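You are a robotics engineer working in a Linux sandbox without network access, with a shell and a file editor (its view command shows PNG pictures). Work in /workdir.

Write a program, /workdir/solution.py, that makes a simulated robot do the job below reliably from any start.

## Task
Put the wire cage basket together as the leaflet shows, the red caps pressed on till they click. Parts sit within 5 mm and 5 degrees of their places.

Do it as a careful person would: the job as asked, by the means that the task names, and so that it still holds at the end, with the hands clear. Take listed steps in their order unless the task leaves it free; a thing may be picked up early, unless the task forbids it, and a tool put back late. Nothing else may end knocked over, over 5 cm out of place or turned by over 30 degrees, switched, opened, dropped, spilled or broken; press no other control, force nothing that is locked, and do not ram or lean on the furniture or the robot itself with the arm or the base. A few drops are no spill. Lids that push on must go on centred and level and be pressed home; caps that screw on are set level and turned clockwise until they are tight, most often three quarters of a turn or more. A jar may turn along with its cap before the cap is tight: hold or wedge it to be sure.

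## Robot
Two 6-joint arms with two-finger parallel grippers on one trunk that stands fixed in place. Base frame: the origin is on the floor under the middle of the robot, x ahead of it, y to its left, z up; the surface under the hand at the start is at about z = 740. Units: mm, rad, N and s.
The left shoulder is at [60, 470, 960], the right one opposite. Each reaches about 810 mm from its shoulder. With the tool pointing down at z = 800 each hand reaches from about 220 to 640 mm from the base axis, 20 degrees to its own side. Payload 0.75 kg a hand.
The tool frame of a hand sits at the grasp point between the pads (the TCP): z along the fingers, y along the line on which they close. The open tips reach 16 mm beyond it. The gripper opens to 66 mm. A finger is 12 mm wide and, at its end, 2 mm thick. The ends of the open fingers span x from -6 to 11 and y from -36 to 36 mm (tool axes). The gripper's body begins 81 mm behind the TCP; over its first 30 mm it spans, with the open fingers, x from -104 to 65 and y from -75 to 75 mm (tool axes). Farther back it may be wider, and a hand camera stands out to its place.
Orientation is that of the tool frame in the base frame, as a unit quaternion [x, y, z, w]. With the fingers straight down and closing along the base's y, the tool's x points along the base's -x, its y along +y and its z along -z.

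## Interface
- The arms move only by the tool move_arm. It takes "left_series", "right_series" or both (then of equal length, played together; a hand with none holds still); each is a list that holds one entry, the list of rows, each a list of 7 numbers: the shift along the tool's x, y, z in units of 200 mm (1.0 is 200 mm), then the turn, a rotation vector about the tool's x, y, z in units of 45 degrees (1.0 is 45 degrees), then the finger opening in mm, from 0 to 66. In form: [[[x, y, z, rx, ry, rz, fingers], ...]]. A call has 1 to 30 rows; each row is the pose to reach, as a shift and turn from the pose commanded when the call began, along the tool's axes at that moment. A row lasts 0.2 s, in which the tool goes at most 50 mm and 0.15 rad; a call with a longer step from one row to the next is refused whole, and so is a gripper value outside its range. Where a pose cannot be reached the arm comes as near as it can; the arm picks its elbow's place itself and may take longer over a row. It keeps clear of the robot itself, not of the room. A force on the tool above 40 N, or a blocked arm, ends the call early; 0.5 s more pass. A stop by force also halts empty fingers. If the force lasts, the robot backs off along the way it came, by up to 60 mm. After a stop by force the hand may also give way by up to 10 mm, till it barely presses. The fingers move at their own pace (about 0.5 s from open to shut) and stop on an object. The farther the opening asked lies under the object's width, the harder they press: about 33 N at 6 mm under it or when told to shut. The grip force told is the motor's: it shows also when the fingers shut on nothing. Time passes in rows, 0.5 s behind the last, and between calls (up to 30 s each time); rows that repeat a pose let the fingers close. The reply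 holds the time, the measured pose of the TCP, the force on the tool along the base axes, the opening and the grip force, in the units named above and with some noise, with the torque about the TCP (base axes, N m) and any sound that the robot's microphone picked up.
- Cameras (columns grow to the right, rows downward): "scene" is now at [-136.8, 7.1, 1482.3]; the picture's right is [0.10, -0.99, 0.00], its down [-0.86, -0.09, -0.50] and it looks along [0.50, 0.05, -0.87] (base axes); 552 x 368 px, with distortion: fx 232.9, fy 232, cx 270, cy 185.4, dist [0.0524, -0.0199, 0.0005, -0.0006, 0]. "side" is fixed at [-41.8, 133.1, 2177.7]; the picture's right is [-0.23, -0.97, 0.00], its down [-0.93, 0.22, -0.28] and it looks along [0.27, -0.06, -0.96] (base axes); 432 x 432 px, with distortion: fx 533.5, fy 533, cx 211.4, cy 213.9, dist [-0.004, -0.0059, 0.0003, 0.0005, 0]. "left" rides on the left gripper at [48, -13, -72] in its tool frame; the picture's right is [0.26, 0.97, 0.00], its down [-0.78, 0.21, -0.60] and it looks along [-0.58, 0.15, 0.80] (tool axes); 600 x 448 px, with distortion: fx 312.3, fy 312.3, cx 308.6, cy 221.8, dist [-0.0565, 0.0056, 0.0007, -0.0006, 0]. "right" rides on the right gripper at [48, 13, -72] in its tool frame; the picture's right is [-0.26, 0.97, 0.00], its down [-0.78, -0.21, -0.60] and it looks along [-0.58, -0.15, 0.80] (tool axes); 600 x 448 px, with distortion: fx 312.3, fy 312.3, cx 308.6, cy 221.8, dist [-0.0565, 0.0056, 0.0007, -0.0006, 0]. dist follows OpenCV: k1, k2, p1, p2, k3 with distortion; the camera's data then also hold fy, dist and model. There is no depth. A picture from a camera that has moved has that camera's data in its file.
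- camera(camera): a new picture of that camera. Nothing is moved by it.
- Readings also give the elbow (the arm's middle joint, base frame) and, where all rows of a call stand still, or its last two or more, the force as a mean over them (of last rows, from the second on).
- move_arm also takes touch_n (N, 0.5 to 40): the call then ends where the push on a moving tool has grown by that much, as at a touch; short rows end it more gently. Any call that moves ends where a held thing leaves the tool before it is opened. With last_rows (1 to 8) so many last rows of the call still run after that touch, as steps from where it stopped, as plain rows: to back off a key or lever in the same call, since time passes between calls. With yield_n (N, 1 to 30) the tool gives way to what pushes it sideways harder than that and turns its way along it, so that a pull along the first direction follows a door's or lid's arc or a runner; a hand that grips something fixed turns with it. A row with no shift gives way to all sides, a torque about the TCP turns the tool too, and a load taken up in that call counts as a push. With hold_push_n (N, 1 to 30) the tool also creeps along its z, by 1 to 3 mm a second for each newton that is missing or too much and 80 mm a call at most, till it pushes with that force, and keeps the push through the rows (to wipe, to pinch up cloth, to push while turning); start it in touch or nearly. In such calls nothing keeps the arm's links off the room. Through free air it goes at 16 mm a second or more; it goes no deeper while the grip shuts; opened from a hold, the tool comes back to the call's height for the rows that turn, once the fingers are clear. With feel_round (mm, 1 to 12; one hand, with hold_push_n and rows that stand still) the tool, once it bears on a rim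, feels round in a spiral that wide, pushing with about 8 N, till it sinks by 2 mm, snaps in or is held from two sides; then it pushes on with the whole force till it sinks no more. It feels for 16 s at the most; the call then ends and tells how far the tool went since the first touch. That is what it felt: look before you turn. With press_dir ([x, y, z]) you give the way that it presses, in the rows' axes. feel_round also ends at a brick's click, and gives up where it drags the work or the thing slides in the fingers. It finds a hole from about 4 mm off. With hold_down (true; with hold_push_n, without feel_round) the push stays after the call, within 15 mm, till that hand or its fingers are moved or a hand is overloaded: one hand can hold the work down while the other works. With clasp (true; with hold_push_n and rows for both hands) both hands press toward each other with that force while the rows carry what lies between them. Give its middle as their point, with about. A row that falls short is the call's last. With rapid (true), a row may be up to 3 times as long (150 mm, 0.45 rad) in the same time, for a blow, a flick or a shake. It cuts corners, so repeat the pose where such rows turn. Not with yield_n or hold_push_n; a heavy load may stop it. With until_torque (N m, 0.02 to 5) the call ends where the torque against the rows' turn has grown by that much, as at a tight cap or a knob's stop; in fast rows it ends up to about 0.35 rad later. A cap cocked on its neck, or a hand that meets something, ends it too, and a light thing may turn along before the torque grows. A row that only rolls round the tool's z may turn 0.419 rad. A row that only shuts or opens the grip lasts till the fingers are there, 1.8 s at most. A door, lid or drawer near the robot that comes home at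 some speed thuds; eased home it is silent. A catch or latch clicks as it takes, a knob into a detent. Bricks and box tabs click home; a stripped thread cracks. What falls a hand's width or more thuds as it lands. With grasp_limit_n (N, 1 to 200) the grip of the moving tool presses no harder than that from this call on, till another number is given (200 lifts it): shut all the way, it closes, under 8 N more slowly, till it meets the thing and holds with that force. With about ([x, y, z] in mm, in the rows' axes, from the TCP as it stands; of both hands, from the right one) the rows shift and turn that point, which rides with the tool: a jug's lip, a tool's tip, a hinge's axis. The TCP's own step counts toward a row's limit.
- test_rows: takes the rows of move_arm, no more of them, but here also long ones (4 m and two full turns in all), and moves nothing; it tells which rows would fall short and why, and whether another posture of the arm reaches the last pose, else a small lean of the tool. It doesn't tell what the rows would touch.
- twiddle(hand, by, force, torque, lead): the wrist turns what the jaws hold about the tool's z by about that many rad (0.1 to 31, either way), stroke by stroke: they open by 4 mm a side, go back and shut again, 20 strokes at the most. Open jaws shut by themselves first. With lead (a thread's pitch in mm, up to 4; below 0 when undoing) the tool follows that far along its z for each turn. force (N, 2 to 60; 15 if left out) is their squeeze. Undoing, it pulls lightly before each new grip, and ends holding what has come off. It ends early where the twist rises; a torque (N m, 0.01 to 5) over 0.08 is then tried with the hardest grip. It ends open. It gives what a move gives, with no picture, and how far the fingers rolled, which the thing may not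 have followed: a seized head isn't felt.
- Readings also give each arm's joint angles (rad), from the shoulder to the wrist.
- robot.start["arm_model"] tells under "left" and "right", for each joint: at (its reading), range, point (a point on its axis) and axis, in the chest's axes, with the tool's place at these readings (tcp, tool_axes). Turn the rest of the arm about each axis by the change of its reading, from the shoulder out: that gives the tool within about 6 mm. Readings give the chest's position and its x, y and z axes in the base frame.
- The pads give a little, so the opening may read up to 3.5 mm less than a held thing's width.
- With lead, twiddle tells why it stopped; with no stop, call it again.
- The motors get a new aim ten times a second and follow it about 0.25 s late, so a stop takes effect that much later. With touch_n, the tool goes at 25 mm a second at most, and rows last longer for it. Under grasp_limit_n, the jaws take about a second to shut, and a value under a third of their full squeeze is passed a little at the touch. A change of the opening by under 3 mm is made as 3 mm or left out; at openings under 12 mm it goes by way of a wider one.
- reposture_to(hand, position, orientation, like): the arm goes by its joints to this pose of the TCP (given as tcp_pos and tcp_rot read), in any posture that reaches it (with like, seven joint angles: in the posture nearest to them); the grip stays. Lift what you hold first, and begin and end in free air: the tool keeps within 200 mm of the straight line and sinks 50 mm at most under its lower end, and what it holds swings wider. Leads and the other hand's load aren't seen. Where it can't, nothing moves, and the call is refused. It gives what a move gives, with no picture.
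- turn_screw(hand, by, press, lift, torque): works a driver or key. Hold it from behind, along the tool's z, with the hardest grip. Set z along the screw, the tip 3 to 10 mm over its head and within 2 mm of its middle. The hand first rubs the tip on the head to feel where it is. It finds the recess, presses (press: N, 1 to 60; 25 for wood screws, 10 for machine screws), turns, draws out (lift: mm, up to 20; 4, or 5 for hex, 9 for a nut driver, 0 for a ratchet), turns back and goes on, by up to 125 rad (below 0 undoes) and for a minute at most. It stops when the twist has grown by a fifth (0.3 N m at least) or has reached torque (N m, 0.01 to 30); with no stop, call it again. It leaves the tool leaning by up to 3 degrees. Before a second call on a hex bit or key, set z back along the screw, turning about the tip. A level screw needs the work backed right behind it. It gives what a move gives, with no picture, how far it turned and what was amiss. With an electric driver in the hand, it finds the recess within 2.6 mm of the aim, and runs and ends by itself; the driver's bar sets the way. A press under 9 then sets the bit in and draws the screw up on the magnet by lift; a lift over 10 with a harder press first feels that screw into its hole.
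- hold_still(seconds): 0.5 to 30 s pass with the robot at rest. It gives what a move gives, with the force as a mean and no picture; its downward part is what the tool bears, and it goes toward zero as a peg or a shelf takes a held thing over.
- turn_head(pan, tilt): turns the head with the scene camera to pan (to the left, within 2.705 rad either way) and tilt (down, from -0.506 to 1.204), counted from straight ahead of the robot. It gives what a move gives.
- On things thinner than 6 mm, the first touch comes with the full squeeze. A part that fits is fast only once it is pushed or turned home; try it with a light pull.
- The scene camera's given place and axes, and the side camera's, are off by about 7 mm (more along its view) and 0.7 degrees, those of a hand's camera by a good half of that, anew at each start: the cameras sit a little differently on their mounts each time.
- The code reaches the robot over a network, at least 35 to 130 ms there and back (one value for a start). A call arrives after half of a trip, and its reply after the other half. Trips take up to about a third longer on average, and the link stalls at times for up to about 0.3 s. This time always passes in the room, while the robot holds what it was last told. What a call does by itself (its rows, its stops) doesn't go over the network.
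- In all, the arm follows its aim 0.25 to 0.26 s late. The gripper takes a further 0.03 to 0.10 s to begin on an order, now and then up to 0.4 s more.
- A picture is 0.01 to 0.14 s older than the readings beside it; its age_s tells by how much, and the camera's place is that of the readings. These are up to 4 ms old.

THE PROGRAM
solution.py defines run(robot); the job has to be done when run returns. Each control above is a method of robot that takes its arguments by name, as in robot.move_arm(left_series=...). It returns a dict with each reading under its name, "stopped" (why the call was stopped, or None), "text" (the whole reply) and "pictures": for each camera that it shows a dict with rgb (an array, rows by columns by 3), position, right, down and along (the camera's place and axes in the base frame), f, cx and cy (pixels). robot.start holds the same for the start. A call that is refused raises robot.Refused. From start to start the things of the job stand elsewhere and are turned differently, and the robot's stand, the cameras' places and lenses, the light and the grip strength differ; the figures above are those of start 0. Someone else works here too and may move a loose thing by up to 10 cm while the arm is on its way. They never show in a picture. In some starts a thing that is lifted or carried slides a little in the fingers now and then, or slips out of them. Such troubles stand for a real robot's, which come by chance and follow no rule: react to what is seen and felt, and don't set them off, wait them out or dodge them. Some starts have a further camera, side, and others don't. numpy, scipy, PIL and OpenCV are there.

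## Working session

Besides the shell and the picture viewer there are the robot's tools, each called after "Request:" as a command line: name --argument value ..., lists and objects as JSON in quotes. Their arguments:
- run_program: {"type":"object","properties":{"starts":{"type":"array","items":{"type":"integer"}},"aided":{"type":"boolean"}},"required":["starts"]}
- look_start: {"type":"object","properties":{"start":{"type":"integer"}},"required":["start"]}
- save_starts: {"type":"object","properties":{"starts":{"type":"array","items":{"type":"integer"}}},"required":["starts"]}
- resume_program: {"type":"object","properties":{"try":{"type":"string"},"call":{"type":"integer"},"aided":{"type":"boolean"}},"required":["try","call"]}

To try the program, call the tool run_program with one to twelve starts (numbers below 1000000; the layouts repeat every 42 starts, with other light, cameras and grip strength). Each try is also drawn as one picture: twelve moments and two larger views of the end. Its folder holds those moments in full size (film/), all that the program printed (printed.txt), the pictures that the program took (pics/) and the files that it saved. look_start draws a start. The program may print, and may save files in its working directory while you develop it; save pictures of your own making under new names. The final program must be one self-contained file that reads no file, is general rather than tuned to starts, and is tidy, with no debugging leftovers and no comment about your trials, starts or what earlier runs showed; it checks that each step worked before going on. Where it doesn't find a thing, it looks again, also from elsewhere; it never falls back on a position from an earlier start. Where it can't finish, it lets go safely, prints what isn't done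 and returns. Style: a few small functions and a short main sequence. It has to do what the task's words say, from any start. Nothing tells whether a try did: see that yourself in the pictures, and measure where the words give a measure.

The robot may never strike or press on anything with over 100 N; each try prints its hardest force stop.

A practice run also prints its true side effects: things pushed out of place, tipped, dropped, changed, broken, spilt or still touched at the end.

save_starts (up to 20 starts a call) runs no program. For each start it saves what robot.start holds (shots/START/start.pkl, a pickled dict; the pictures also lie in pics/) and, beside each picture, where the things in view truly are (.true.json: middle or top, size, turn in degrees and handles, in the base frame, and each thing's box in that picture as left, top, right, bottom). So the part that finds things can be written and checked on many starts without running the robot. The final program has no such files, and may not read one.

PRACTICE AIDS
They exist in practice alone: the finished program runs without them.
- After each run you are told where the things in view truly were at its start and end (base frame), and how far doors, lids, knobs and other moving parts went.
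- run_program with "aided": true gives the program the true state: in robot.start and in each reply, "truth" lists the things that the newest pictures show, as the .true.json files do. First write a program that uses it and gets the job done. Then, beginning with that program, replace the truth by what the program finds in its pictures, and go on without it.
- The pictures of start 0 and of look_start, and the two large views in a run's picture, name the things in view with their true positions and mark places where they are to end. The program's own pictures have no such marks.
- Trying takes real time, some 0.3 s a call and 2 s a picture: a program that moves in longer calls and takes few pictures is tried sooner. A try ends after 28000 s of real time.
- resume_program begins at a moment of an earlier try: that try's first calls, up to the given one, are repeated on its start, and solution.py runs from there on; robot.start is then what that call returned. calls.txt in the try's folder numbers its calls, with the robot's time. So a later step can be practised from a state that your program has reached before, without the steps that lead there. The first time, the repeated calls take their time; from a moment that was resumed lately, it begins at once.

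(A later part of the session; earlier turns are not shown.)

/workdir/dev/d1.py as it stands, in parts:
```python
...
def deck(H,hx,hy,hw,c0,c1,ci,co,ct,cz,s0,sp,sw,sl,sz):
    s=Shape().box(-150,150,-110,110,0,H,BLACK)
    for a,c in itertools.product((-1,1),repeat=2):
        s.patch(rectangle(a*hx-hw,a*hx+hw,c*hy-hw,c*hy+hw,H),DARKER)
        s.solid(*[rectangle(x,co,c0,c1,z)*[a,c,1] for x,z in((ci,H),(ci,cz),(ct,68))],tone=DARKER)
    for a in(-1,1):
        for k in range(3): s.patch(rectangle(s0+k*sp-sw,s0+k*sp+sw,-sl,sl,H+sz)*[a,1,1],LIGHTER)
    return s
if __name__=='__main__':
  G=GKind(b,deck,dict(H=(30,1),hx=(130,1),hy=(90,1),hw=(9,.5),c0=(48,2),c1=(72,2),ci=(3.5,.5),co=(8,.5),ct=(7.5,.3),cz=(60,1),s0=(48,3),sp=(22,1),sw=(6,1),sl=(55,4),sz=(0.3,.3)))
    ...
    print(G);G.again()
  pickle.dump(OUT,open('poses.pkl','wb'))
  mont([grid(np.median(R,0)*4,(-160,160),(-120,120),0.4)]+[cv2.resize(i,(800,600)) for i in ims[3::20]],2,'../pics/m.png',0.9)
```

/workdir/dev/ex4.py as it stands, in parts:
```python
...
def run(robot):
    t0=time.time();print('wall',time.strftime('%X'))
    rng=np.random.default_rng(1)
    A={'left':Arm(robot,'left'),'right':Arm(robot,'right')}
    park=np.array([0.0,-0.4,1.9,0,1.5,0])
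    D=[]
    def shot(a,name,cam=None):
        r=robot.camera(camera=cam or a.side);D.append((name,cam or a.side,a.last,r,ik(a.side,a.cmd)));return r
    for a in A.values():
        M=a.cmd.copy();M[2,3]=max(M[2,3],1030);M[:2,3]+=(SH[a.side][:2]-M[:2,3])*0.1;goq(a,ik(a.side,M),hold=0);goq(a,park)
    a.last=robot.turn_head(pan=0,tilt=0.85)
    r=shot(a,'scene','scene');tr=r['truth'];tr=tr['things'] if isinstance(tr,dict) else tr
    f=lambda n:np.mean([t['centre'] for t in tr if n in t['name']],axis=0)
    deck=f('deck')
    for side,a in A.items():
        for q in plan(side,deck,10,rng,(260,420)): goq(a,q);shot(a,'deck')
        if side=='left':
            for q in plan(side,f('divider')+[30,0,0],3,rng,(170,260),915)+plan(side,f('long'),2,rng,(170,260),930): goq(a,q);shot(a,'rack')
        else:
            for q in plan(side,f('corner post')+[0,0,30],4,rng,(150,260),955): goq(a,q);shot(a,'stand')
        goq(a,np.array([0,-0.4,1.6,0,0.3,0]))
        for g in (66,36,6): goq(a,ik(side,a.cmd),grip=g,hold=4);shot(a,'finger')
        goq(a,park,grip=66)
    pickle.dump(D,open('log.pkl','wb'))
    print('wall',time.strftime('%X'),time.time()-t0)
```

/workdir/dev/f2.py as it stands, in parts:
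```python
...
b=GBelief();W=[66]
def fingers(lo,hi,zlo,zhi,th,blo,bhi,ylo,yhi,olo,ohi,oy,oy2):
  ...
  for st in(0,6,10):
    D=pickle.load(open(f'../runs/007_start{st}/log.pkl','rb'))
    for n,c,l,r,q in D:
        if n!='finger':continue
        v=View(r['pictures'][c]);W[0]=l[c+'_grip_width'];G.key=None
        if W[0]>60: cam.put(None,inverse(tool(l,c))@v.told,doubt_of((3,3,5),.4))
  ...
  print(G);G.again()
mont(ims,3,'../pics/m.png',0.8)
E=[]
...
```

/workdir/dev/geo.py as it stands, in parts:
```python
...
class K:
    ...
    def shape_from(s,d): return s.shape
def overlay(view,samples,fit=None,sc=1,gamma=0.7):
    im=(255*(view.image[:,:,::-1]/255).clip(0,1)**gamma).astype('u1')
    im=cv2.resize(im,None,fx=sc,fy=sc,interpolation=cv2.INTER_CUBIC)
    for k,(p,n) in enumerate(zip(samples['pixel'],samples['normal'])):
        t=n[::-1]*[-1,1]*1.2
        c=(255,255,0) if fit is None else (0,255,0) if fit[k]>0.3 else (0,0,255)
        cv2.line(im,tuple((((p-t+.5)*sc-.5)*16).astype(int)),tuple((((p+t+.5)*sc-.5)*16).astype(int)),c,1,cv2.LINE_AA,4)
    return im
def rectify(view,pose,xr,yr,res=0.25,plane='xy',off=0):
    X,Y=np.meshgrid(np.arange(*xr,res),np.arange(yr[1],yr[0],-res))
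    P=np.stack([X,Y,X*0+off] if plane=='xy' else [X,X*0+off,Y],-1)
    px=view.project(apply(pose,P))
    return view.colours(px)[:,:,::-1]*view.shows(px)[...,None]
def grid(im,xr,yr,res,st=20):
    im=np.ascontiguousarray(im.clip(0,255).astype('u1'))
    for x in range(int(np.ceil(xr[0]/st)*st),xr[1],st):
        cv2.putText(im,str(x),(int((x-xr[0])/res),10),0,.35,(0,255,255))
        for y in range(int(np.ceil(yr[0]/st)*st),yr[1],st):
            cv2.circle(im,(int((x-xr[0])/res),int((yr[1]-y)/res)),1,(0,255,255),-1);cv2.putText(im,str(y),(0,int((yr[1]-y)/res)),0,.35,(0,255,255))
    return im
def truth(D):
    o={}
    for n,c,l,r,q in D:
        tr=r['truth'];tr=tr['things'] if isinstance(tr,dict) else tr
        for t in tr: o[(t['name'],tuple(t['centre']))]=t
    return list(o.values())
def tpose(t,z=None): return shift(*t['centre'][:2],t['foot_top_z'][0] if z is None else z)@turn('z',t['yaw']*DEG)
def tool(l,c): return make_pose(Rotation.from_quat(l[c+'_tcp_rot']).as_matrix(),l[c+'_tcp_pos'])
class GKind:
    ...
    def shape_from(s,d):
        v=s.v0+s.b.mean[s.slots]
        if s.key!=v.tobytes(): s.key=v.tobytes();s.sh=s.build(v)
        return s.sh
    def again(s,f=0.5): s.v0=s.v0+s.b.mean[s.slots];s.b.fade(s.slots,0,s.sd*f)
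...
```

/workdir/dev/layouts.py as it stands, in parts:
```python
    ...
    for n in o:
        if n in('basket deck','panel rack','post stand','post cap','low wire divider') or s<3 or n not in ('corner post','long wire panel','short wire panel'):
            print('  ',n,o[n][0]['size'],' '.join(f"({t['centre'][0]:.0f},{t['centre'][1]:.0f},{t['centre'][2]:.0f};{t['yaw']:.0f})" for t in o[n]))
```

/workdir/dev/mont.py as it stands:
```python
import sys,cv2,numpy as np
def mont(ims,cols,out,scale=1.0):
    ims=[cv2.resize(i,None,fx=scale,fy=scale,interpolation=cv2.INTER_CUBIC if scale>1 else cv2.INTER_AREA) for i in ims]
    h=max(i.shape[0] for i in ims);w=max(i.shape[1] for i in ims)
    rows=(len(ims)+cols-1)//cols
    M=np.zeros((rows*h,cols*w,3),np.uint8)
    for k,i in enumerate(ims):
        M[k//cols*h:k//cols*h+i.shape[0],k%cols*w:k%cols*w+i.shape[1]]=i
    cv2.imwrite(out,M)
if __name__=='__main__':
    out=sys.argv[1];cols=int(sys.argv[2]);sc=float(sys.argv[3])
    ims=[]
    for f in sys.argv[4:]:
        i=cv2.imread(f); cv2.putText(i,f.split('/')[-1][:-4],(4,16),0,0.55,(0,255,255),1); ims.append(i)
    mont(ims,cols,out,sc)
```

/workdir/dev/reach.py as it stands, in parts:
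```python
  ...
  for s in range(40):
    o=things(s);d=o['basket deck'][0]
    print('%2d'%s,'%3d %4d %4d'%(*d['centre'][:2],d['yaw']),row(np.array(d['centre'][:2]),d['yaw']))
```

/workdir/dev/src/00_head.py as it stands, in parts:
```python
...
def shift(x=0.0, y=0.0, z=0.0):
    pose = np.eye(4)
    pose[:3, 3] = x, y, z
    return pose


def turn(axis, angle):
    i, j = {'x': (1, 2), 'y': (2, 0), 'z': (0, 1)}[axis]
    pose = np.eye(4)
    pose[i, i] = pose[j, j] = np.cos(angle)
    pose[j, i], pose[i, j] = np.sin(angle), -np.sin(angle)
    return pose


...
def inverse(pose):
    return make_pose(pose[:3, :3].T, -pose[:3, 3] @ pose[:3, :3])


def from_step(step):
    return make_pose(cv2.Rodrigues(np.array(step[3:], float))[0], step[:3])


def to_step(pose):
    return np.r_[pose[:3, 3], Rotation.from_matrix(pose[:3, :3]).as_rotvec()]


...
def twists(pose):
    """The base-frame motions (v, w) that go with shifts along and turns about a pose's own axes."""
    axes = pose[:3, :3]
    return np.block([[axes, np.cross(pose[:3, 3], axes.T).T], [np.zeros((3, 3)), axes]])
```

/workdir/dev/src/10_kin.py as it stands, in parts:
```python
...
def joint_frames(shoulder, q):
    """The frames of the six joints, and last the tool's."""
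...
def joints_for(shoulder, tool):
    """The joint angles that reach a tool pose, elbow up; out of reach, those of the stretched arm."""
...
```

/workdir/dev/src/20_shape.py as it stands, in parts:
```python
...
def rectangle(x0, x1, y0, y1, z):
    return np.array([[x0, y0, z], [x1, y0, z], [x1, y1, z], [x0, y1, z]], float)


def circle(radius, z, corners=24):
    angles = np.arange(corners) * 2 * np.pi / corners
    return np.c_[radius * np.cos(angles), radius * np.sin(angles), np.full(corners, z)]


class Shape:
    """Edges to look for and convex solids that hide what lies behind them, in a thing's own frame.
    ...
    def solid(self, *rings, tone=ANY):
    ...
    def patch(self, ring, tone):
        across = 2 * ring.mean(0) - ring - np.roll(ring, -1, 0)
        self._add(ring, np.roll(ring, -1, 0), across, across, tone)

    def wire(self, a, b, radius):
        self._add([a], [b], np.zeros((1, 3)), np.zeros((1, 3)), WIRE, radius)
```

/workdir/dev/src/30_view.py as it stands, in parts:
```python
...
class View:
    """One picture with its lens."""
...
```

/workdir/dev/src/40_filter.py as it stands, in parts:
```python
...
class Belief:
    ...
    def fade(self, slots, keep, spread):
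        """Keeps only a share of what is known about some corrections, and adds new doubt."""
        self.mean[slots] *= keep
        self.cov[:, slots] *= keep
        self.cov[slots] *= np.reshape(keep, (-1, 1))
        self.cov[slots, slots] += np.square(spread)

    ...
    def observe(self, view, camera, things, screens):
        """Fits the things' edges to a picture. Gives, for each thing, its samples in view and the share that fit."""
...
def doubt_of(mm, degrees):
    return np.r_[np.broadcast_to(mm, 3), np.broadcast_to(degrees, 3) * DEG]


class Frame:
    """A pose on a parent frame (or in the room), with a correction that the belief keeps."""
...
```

View /workdir/pics/m.png

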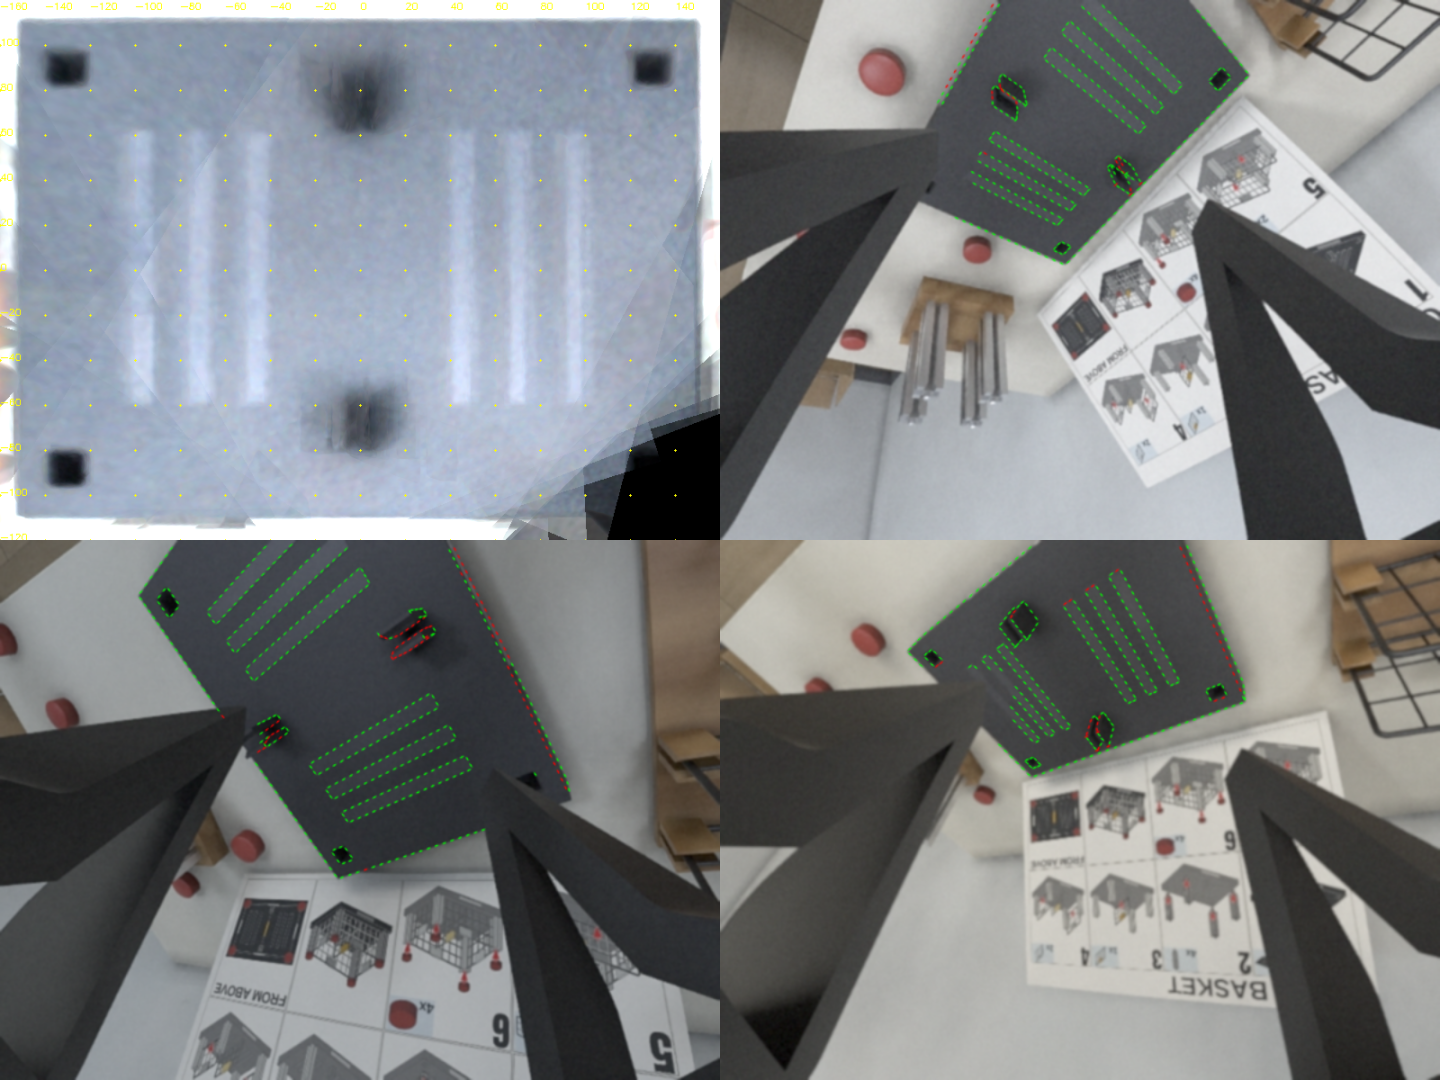

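```bash
cd /workdir/dev; cat > k1.py <<'E'
from geo import *
from scipy.optimize import least_squares
O=pickle.load(open('poses.pkl','rb'))
SH={'left':np.array([60,470,960.]),'right':np.array([60,-470,960.])}
def grav(side,q):
    F=joint_frames(SH[side],q)
    M=[(1,(F[1][:3,3]+F[2][:3,3])/2,0.8),(2,(F[2][:3,3]+F[4][:3,3])/2,0.75),(4,F[6][:3,3]-F[6][:3,2]*115,0.6)]
    return np.array([sum(np.cross(p-F[j][:3,3],[0,0,-9.8e-3*m])@F[j][:3,'xyz'.index(JOINT_AXES[j])] for k,p,m in M if k>=j or (k==4 and j==3)) for j in range(6)])
def model(side,q,p,qc):
    g=grav(side,q)
    dq=p[:6]*DEG+p[6:12]*DEG*g+p[18:24]*DEG*np.tanh((qc-q)/0.005)+p[24:30]*DEG*(q-[0,0.4,1.3,0,1.2,0])
    return shift(*SH[side])@from_step(p[12:18]*doubt_of(1,1))@joint_frames(np.zeros(3),q+dq)[-1]@from_step(p[30:36]*doubt_of(1,1))
for name,sd in {'off':np.r_[[2]*6,[0]*24,[1]*3,[.3]*3],'off+g':np.r_[[2]*6,[0,.5,.5,2,2,0],[0]*18,[1]*3,[.3]*3],'off+base':np.r_[[2]*6,[0]*6,[4]*3,[.5]*3,[0]*12,[1]*3,[.3]*3],'off+tool':np.r_[[2]*6,[0]*24,[6]*3,[2]*3],
  'off+g+base':np.r_[[2]*6,[0,.5,.5,2,2,0],[4]*3,[.5]*3,[0]*12,[1]*3,[.3]*3],'+bl':np.r_[[2]*6,[0,.5,.5,2,2,0],[4]*3,[.5]*3,[.3]*6,[0]*6,[1]*3,[.3]*3],'+gain':np.r_[[2]*6,[0,.5,.5,2,2,0],[4]*3,[.5]*3,[0]*6,[.5]*6,[1]*3,[.3]*3]}.items():
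  print(name);RR=[]
  for st in(0,6,10):
    for side in SH:
        D=[o for o in O if o[0]==st and o[1]==side];k=sd>0;sg=np.array([1,1,1,1,1,1] if side=='right' else [-1,1,1,-1,1,-1])
        def res(z):
            p=np.zeros(36);p[k]=z*sd[k]
            return np.array([to_step(inverse(o[3])@model(side,joints_for(SH[side],o[2]),p,o[6]*sg))/doubt_of(1,1) for o in D])
        s=least_squares(lambda z:np.r_[(res(z)/[.6,.6,.6,.15,.15,.15]).ravel(),z],np.zeros(k.sum()))
        RR.append(res(s.x))
        if name in('off+g','off+g+base'): print('  ',st,side[0],np.sqrt((RR[-1]**2).mean(0)),(s.x*sd[k])[:-6])
  print('  rms',np.sqrt((np.concatenate(RR)**2).mean(0)))
E
python3 k1.py
```

```text
off
  rms [0.98 0.98 0.67 0.17 0.19 0.13]
off+g
   0 l [1.33 1.37 0.6  0.31 0.3  0.14] [-0.23 -0.67 -0.45 -1.02 -1.12  0.42  0.03  0.16  0.51 -0.9 ]
   0 r [0.55 0.87 0.49 0.12 0.16 0.12] [ 0.62  0.89  0.2  -2.18  1.13 -2.01 -0.04 -0.47 -0.49  1.05]
   6 l [1.18 1.43 0.75 0.18 0.18 0.11] [-0.86 -0.68 -0.81  1.13 -1.44  3.    0.06  0.31  0.19  0.1 ]
   6 r [0.73 0.38 0.41 0.07 0.11 0.1 ] [-0.09 -0.52  0.69  1.07 -0.71 -0.66  0.04 -0.25  0.49 -0.18]
   10 l [0.43 0.65 0.46 0.13 0.09 0.07] [ 0.14 -0.86 -0.44 -1.03 -0.13 -2.6   0.08  0.08  0.31  0.59]
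   10 r [0.98 0.52 0.54 0.13 0.18 0.22] [-0.42  0.45 -0.06  0.91  0.91 -2.77 -0.   -0.29 -0.48  1.11]
  rms [0.93 0.96 0.55 0.17 0.19 0.14]
off+base
  rms [0.61 0.58 0.45 0.11 0.1  0.06]
off+tool
  rms [0.98 0.97 0.65 0.17 0.19 0.13]
off+g+base
   0 l [0.78 0.63 0.22 0.12 0.1  0.05] [  0.89  -0.03  -0.16  -1.33  -1.4    1.51  -0.02  -0.09  -0.11   0.05 -10.16  -3.01   4.88   0.27   0.16   0.06]
   0 r [0.37 0.52 0.48 0.08 0.09 0.04] [ 0.82  0.14  0.62 -2.24  0.84 -1.72  0.01 -0.28  0.24  0.3   3.82  1.1   2.26  0.03 -0.03  0.05]
   6 l [0.72 0.59 0.42 0.11 0.15 0.05] [-0.12  0.05  0.88  1.29 -1.65  3.71  0.   -0.35  0.2   0.14 -7.1  -3.1   4.27 -0.31  0.34 -0.01]
   6 r [0.41 0.4  0.31 0.08 0.1  0.07] [-0.27  0.23 -0.08  0.87 -0.9  -0.9   0.   -0.09  0.38 -0.16 -3.45 -0.37  3.91  0.19  0.27 -0.02]
   10 l [0.36 0.6  0.5  0.13 0.09 0.06] [ 0.36 -0.58 -0.4  -1.07 -0.29 -2.38  0.05  0.05  0.14  0.46 -2.72 -0.85  2.65  0.05  0.13  0.02]
   10 r [0.7  0.61 0.39 0.11 0.1  0.08] [-0.55  0.46  0.12  1.17  0.5  -3.03  0.02 -0.08  0.38  0.63  0.82  1.43  4.16  0.04 -0.4  -0.03]
  rms [0.59 0.56 0.4  0.11 0.11 0.06]
+bl
  rms [0.58 0.53 0.36 0.11 0.11 0.06]
+gain
  rms [0.57 0.55 0.33 0.11 0.11 0.05]
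```

```bash
cd /workdir
cd dev; cat > g2.py <<'E'
from d1 import *
SH={'left':np.array([60,470,960.]),'right':np.array([60,-470,960.])}
class A:
    def __init__(s,side):
        s.side=side;s.base=Frame(b,None,shift(*SH[side]),np.zeros(6));s.off=b.add(np.zeros(6));s.play=b.add(np.zeros(6));s.cam=Frame(b,s,np.eye(4),np.zeros(6))
    def reset(s):
        s.base.put(None,s.base.local,doubt_of(5,.3));b.fade(s.off,0,np.array([.6,.6,.6,1.3,1.3,2.5])*DEG);s.cam.put(s,None,doubt_of(.5,.2))
    def read(s,l,v,mo):
        T=tool(l,s.side)
        if s.cam.local is None: s.mount=inverse(T)@v.told;s.cam.local=s.mount@from_step(mo*doubt_of(1,1))
        s.q=joints_for(SH[s.side],v.told@inverse(s.mount));b.fade(s.play,0,np.full(6,.09*DEG))
    pose=property(lambda s:s.locate()[0])
    def locate(s):
        B,m=s.base.locate();F=[B@f for f in joint_frames(np.zeros(3),s.q+b.mean[s.off]+b.mean[s.play])]
        J=np.array([twists(f)[:,3+'xyz'.index(a)] for f,a in zip(F,JOINT_AXES)]).T
        m[:,s.off]+=J;m[:,s.play]+=J
        return F[-1],m
MO={(0,'left'):[2.66,6.63,9.2,-.33,.58,.03],(0,'right'):[2.48,4.53,-5.61,-.13,0,.42],(6,'left'):[-1.15,.67,2.19,.07,.44,-.09],(6,'right'):[4,2.23,-.45,-.09,0,-.34],(10,'left'):[-6.02,4.82,5.19,-.44,.04,-.06],(10,'right'):[.45,1.45,.47,-.1,0,.12]}
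def post(w,sl,co,z0,z1,z2,r,z3,r2,z4):
    s=Shape().box(-co,co,-co,co,0,z2)
    for a,c in itertools.product((-1,1),repeat=2): s.solid(*[rectangle(i,w,i,w,z)*[a,c,1] for i,z in((sl,z0),(sl,z1),(co,z2))])
    return s.solid(circle(r,z2,20),circle(r,z3,20),circle(r2,z4,20))
def cap(r,z1,r2,h): return Shape().solid(circle(r,0),circle(r,z1),circle(r2,h),tone=RED)
def stand(x,y,h): return Shape().box(-x,x,-y,y,0,h,DARKER)
def frame(w,h,r=2.5):
    s=Shape()
    for x in(-w,w): s.wire([x,0,5],[x,0,h-3],r)
    for z in(2.5,h): s.wire([-w+3,0,z],[w-3,0,z],r)
    return s
KD=GKind(b,deck,dict(H=(34,1),hx=(128,.01),hy=(88,.01),hw=(8.2,.2),c0=(59,1),c1=(81,1),ci=(3.5,.5),co=(8.4,.5),ct=(7,.5),cz=(57,1),s0=(45,.01),sp=(25,.01),sw=(5.7,.1),sl=(60,.1),sz=(0.9,.3)))
KP=GKind(b,post,dict(w=(14,.3),sl=(3.5,.4),co=(6.5,.5),z0=(22,1),z1=(135,3),z2=(146,2),r=(4.5,.5),z3=(153.5,.5),r2=(3.3,.4),z4=(155,.01)))
KC=GKind(b,cap,dict(r=(18,.3),z1=(16.5,.4),r2=(16.5,.4),h=(18,.1)));KS=GKind(b,stand,dict(x=(62,.5),y=(66,.5),h=(30,.5)));KR=GKind(b,stand,dict(x=(127,.5),y=(145,.5),h=(12,.5)))
KIND={'basket deck':KD,'corner post':KP,'post cap':KC,'post stand':KS,'panel rack':KR,'long wire panel':K(frame(118.5,120.5)),'short wire panel':K(frame(78.5,120.5)),'low wire divider':K(frame(75.5,93.5))}
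AR={s:A(s) for s in SH};FR=[Frame(b,None,np.eye(4),np.zeros(6)) for _ in range(16)]
def views(st):
    D=pickle.load(open(f'../runs/007_start{st}/log.pkl','rb'));tr=[t for t in truth(D) if t['name'] in KIND]
    D=[d[:4] for d in D if d[0] in('deck','rack','stand')]
    if st==0:
        for n,r in pickle.load(open('../runs/005_start0/log.pkl','rb'))[:9]: D.append((n,'right',D[-1][2],r))
        for n,r in pickle.load(open('../runs/004_start0/log.pkl','rb'))[-3:-1]: D.append(('rack','left',D[-1][2],r))
    th=FR[:len(tr)]
    for f,t in zip(th,tr):
        f.kind=KIND[t['name']];f.name=t['name'];f.put(None,tpose(t),doubt_of((1,1,.3),(1.5,.1,.7)) if 'wire' in t['name'] else doubt_of((1,1,.3),(.5,.5,1)) if 'corner' in t['name'] else doubt_of((.6,.6,0),(0,0,.4)))
    for a in AR.values(): a.reset()
    for n,c,l,r in D:
        v=View(r['pictures'][c]);a=AR[c];a.read(l,v,MO[st,c])
        o=b.observe(v,a.cam,th,[(fingers(66),a.pose,1)])
        yield n,v,a,th,o
if __name__=='__main__':
  for it in range(3):
    R={};ims=[]
    for st in(0,6,10):
        for n,v,a,th,o in views(st):
            if n in('a9','b0'): ims.append(overlay(v,b.last[0],b.last[2],1.25)[:420])
            if n=='rack' and st!=6:
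                for f in th:
                    if 'wire' in f.name:
                        im=rectify(v,inverse(a.cam.pose)@f.pose,(-130,130),(-5,130),0.35,'xz');im[im==0]=np.nan;R.setdefault(f.name,[]).append(im)
    for k in(KD,KP,KC,KS,KR):
        if it==2: print(k)
        k.again()
  mont([grid(np.nan_to_num(np.nanpercentile(r,75,axis=0))*1.4,(-130,130),(-5,130),0.35) for r in R.values()]+[np.zeros((9,9,3),'u1')]+ims,2,'../pics/m.png')
E
time python3 g2.py 2>&1 | grep -v -i -e warn -e return
```

```text
H=32.31(0.04) hx=128.00(0.00) hy=88.00(0.00) hw=8.22(0.02) c0=59.11(0.03) c1=81.15(0.03) ci=3.41(0.04) co=8.31(0.03) ct=7.95(0.06) cz=54.31(0.28) s0=45.01(0.00) sp=25.01(0.00) sw=5.67(0.01) sl=59.84(0.02) sz=0.75(0.03)
w=14.02(0.01) sl=3.67(0.01) co=6.13(0.01) z0=22.39(0.09) z1=139.78(0.12) z2=146.97(0.05) r=1.85(0.07) z3=154.38(0.25) r2=2.94(0.03) z4=155.00(0.00)
r=17.33(0.01) z1=16.06(0.05) r2=14.20(0.06) h=17.76(0.04)
x=62.06(0.04) y=66.05(0.04) h=30.16(0.08)
x=127.10(0.06) y=145.10(0.05) h=11.91(0.07)
real	2m10.987s
user	3m6.615s
sys	0m0.730s
```

View /workdir/pics/m.png

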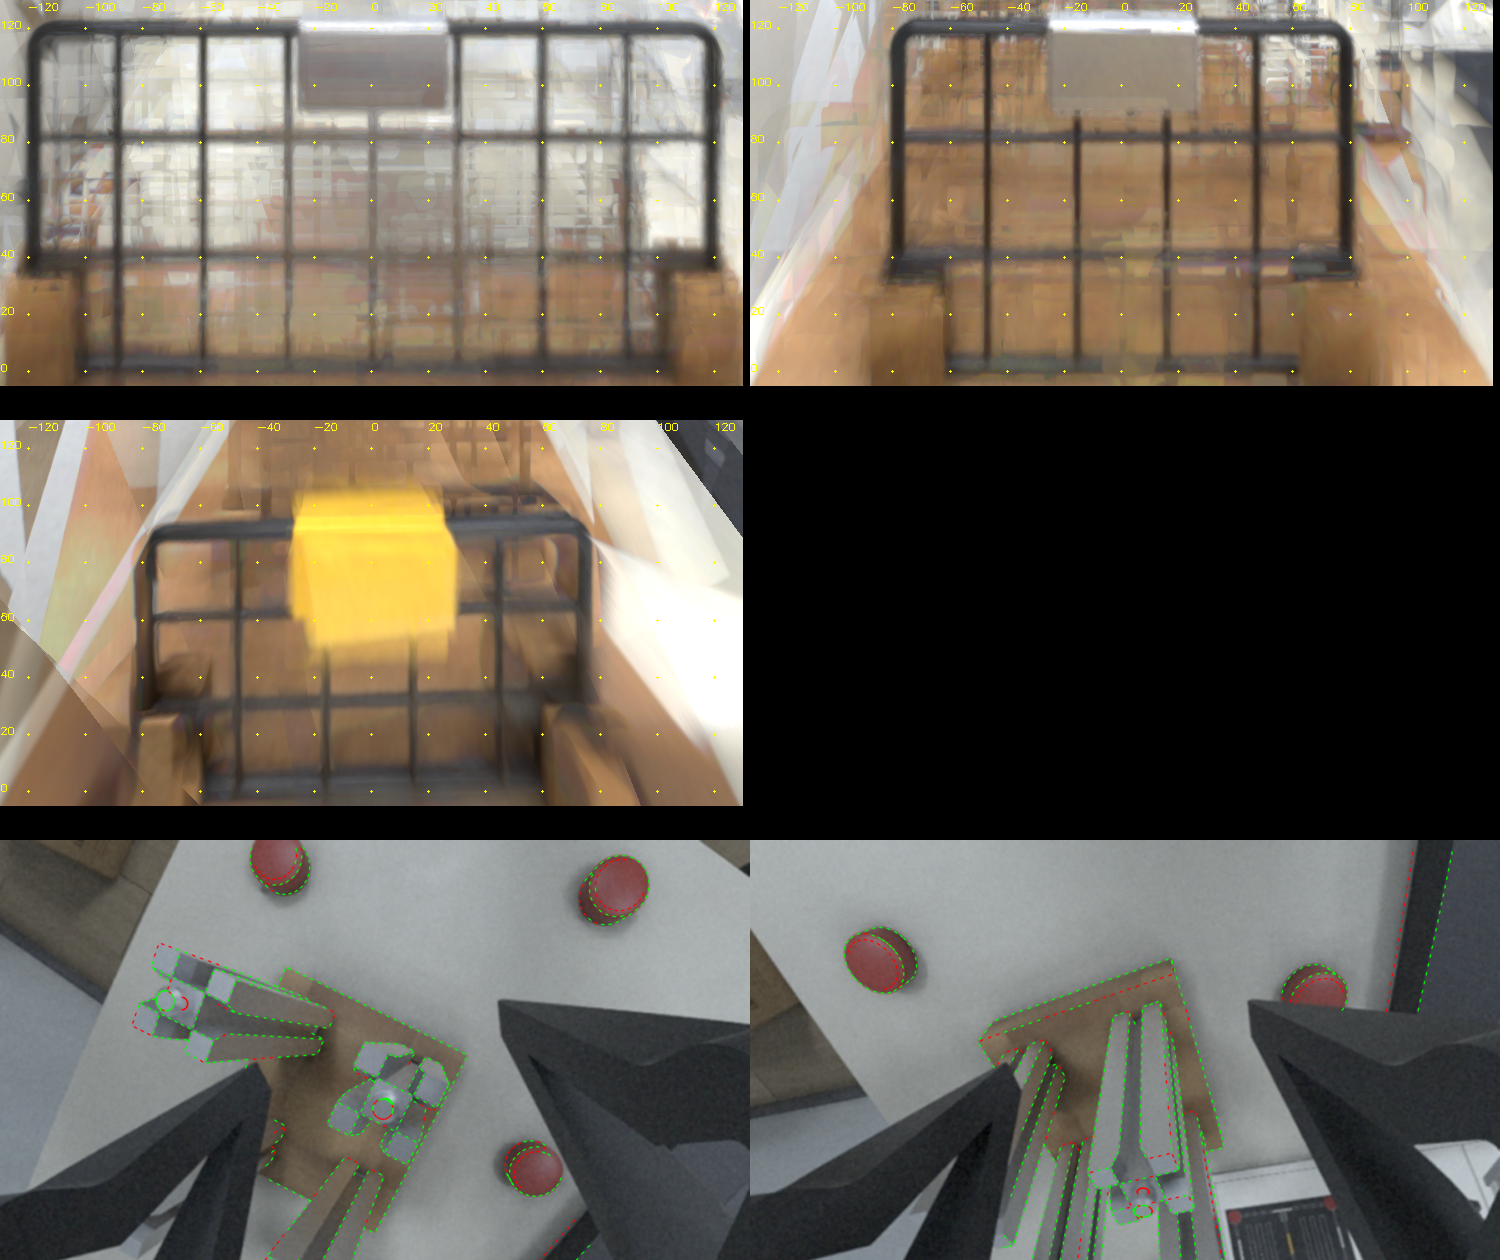

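```bash
cd /workdir/dev; cat > g3.py <<'E'
from g2 import *
def leaf(y0,y1,h,z0):
    s=Shape();s.patch(np.array([[-210,y0,z0],[210,y0,z0],[210,y1,h],[-210,y1,h]]),ANY);return s
KL=GKind(b,leaf,dict(y0=(-96,4),y1=(0,12),h=(265,1),z0=(1,1)))
def post2(r,z3,r2):
    return post(14,3.65,6.05,22,140,147,r,z3,r2,155)
KP2=GKind(b,post2,dict(r=(4,.2),z3=(153.8,.3),r2=(3,.2)))
KC2=GKind(b,lambda r,h:Shape().solid(circle(r,0),circle(r,h),tone=RED),dict(r=(17.5,.3),h=(17.5,.5)))
KIND['corner post']=KP2;KIND['post cap']=KC2
for k in('basket deck','post stand','panel rack'): KIND[k]=K(KIND[k].shape_from(0))
KIND['basket deck']=K(deck(32,128,88,8.2,59,81,3.5,8.4,7.5,57,45,25,5.7,60,.8))
L=Frame(b,None,shift(684,-63,740)@turn('z',-88*DEG),doubt_of((.5,.5,0),(0,0,.4)),KL)
V=[]
for n,v,a,th,o in views(0):
    b.observe(v,a.cam,[L],[(fingers(66),a.pose,1)]);V.append((v,a.cam.pose))
print(KL,KP2,KC2,sep='\n')
y0,y1,h,z0=KL.v0+b.mean[KL.slots];P=L.pose@shift(0,y0,z0)@turn('x',-np.arctan2(y1-y0,h-z0));print(np.hypot(y1-y0,h-z0),np.arctan2(y1-y0,h-z0)/DEG)
R=np.array([rectify(v,inverse(c)@P,(-230,230),(-20,310),0.5,'xz') for v,c in V]);R[R<40]=np.nan
cv2.imwrite('../pics/m.png',grid(np.nan_to_num(np.nanmedian(R,0)),(-230,230),(-20,310),0.5))
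E
OMP_NUM_THREADS=1 python3 g3.py 2>&1 | grep -v -i -e warn -e imwrite
```

```text
y0=-96.20(0.54) y1=53.31(0.60) h=266.16(0.15) z0=5.56(0.16)
r=3.41(0.04) z3=153.67(0.20) r2=2.99(0.07)
r=17.30(0.02) h=15.98(0.06)
300.4440043115849 29.844142643310793
```

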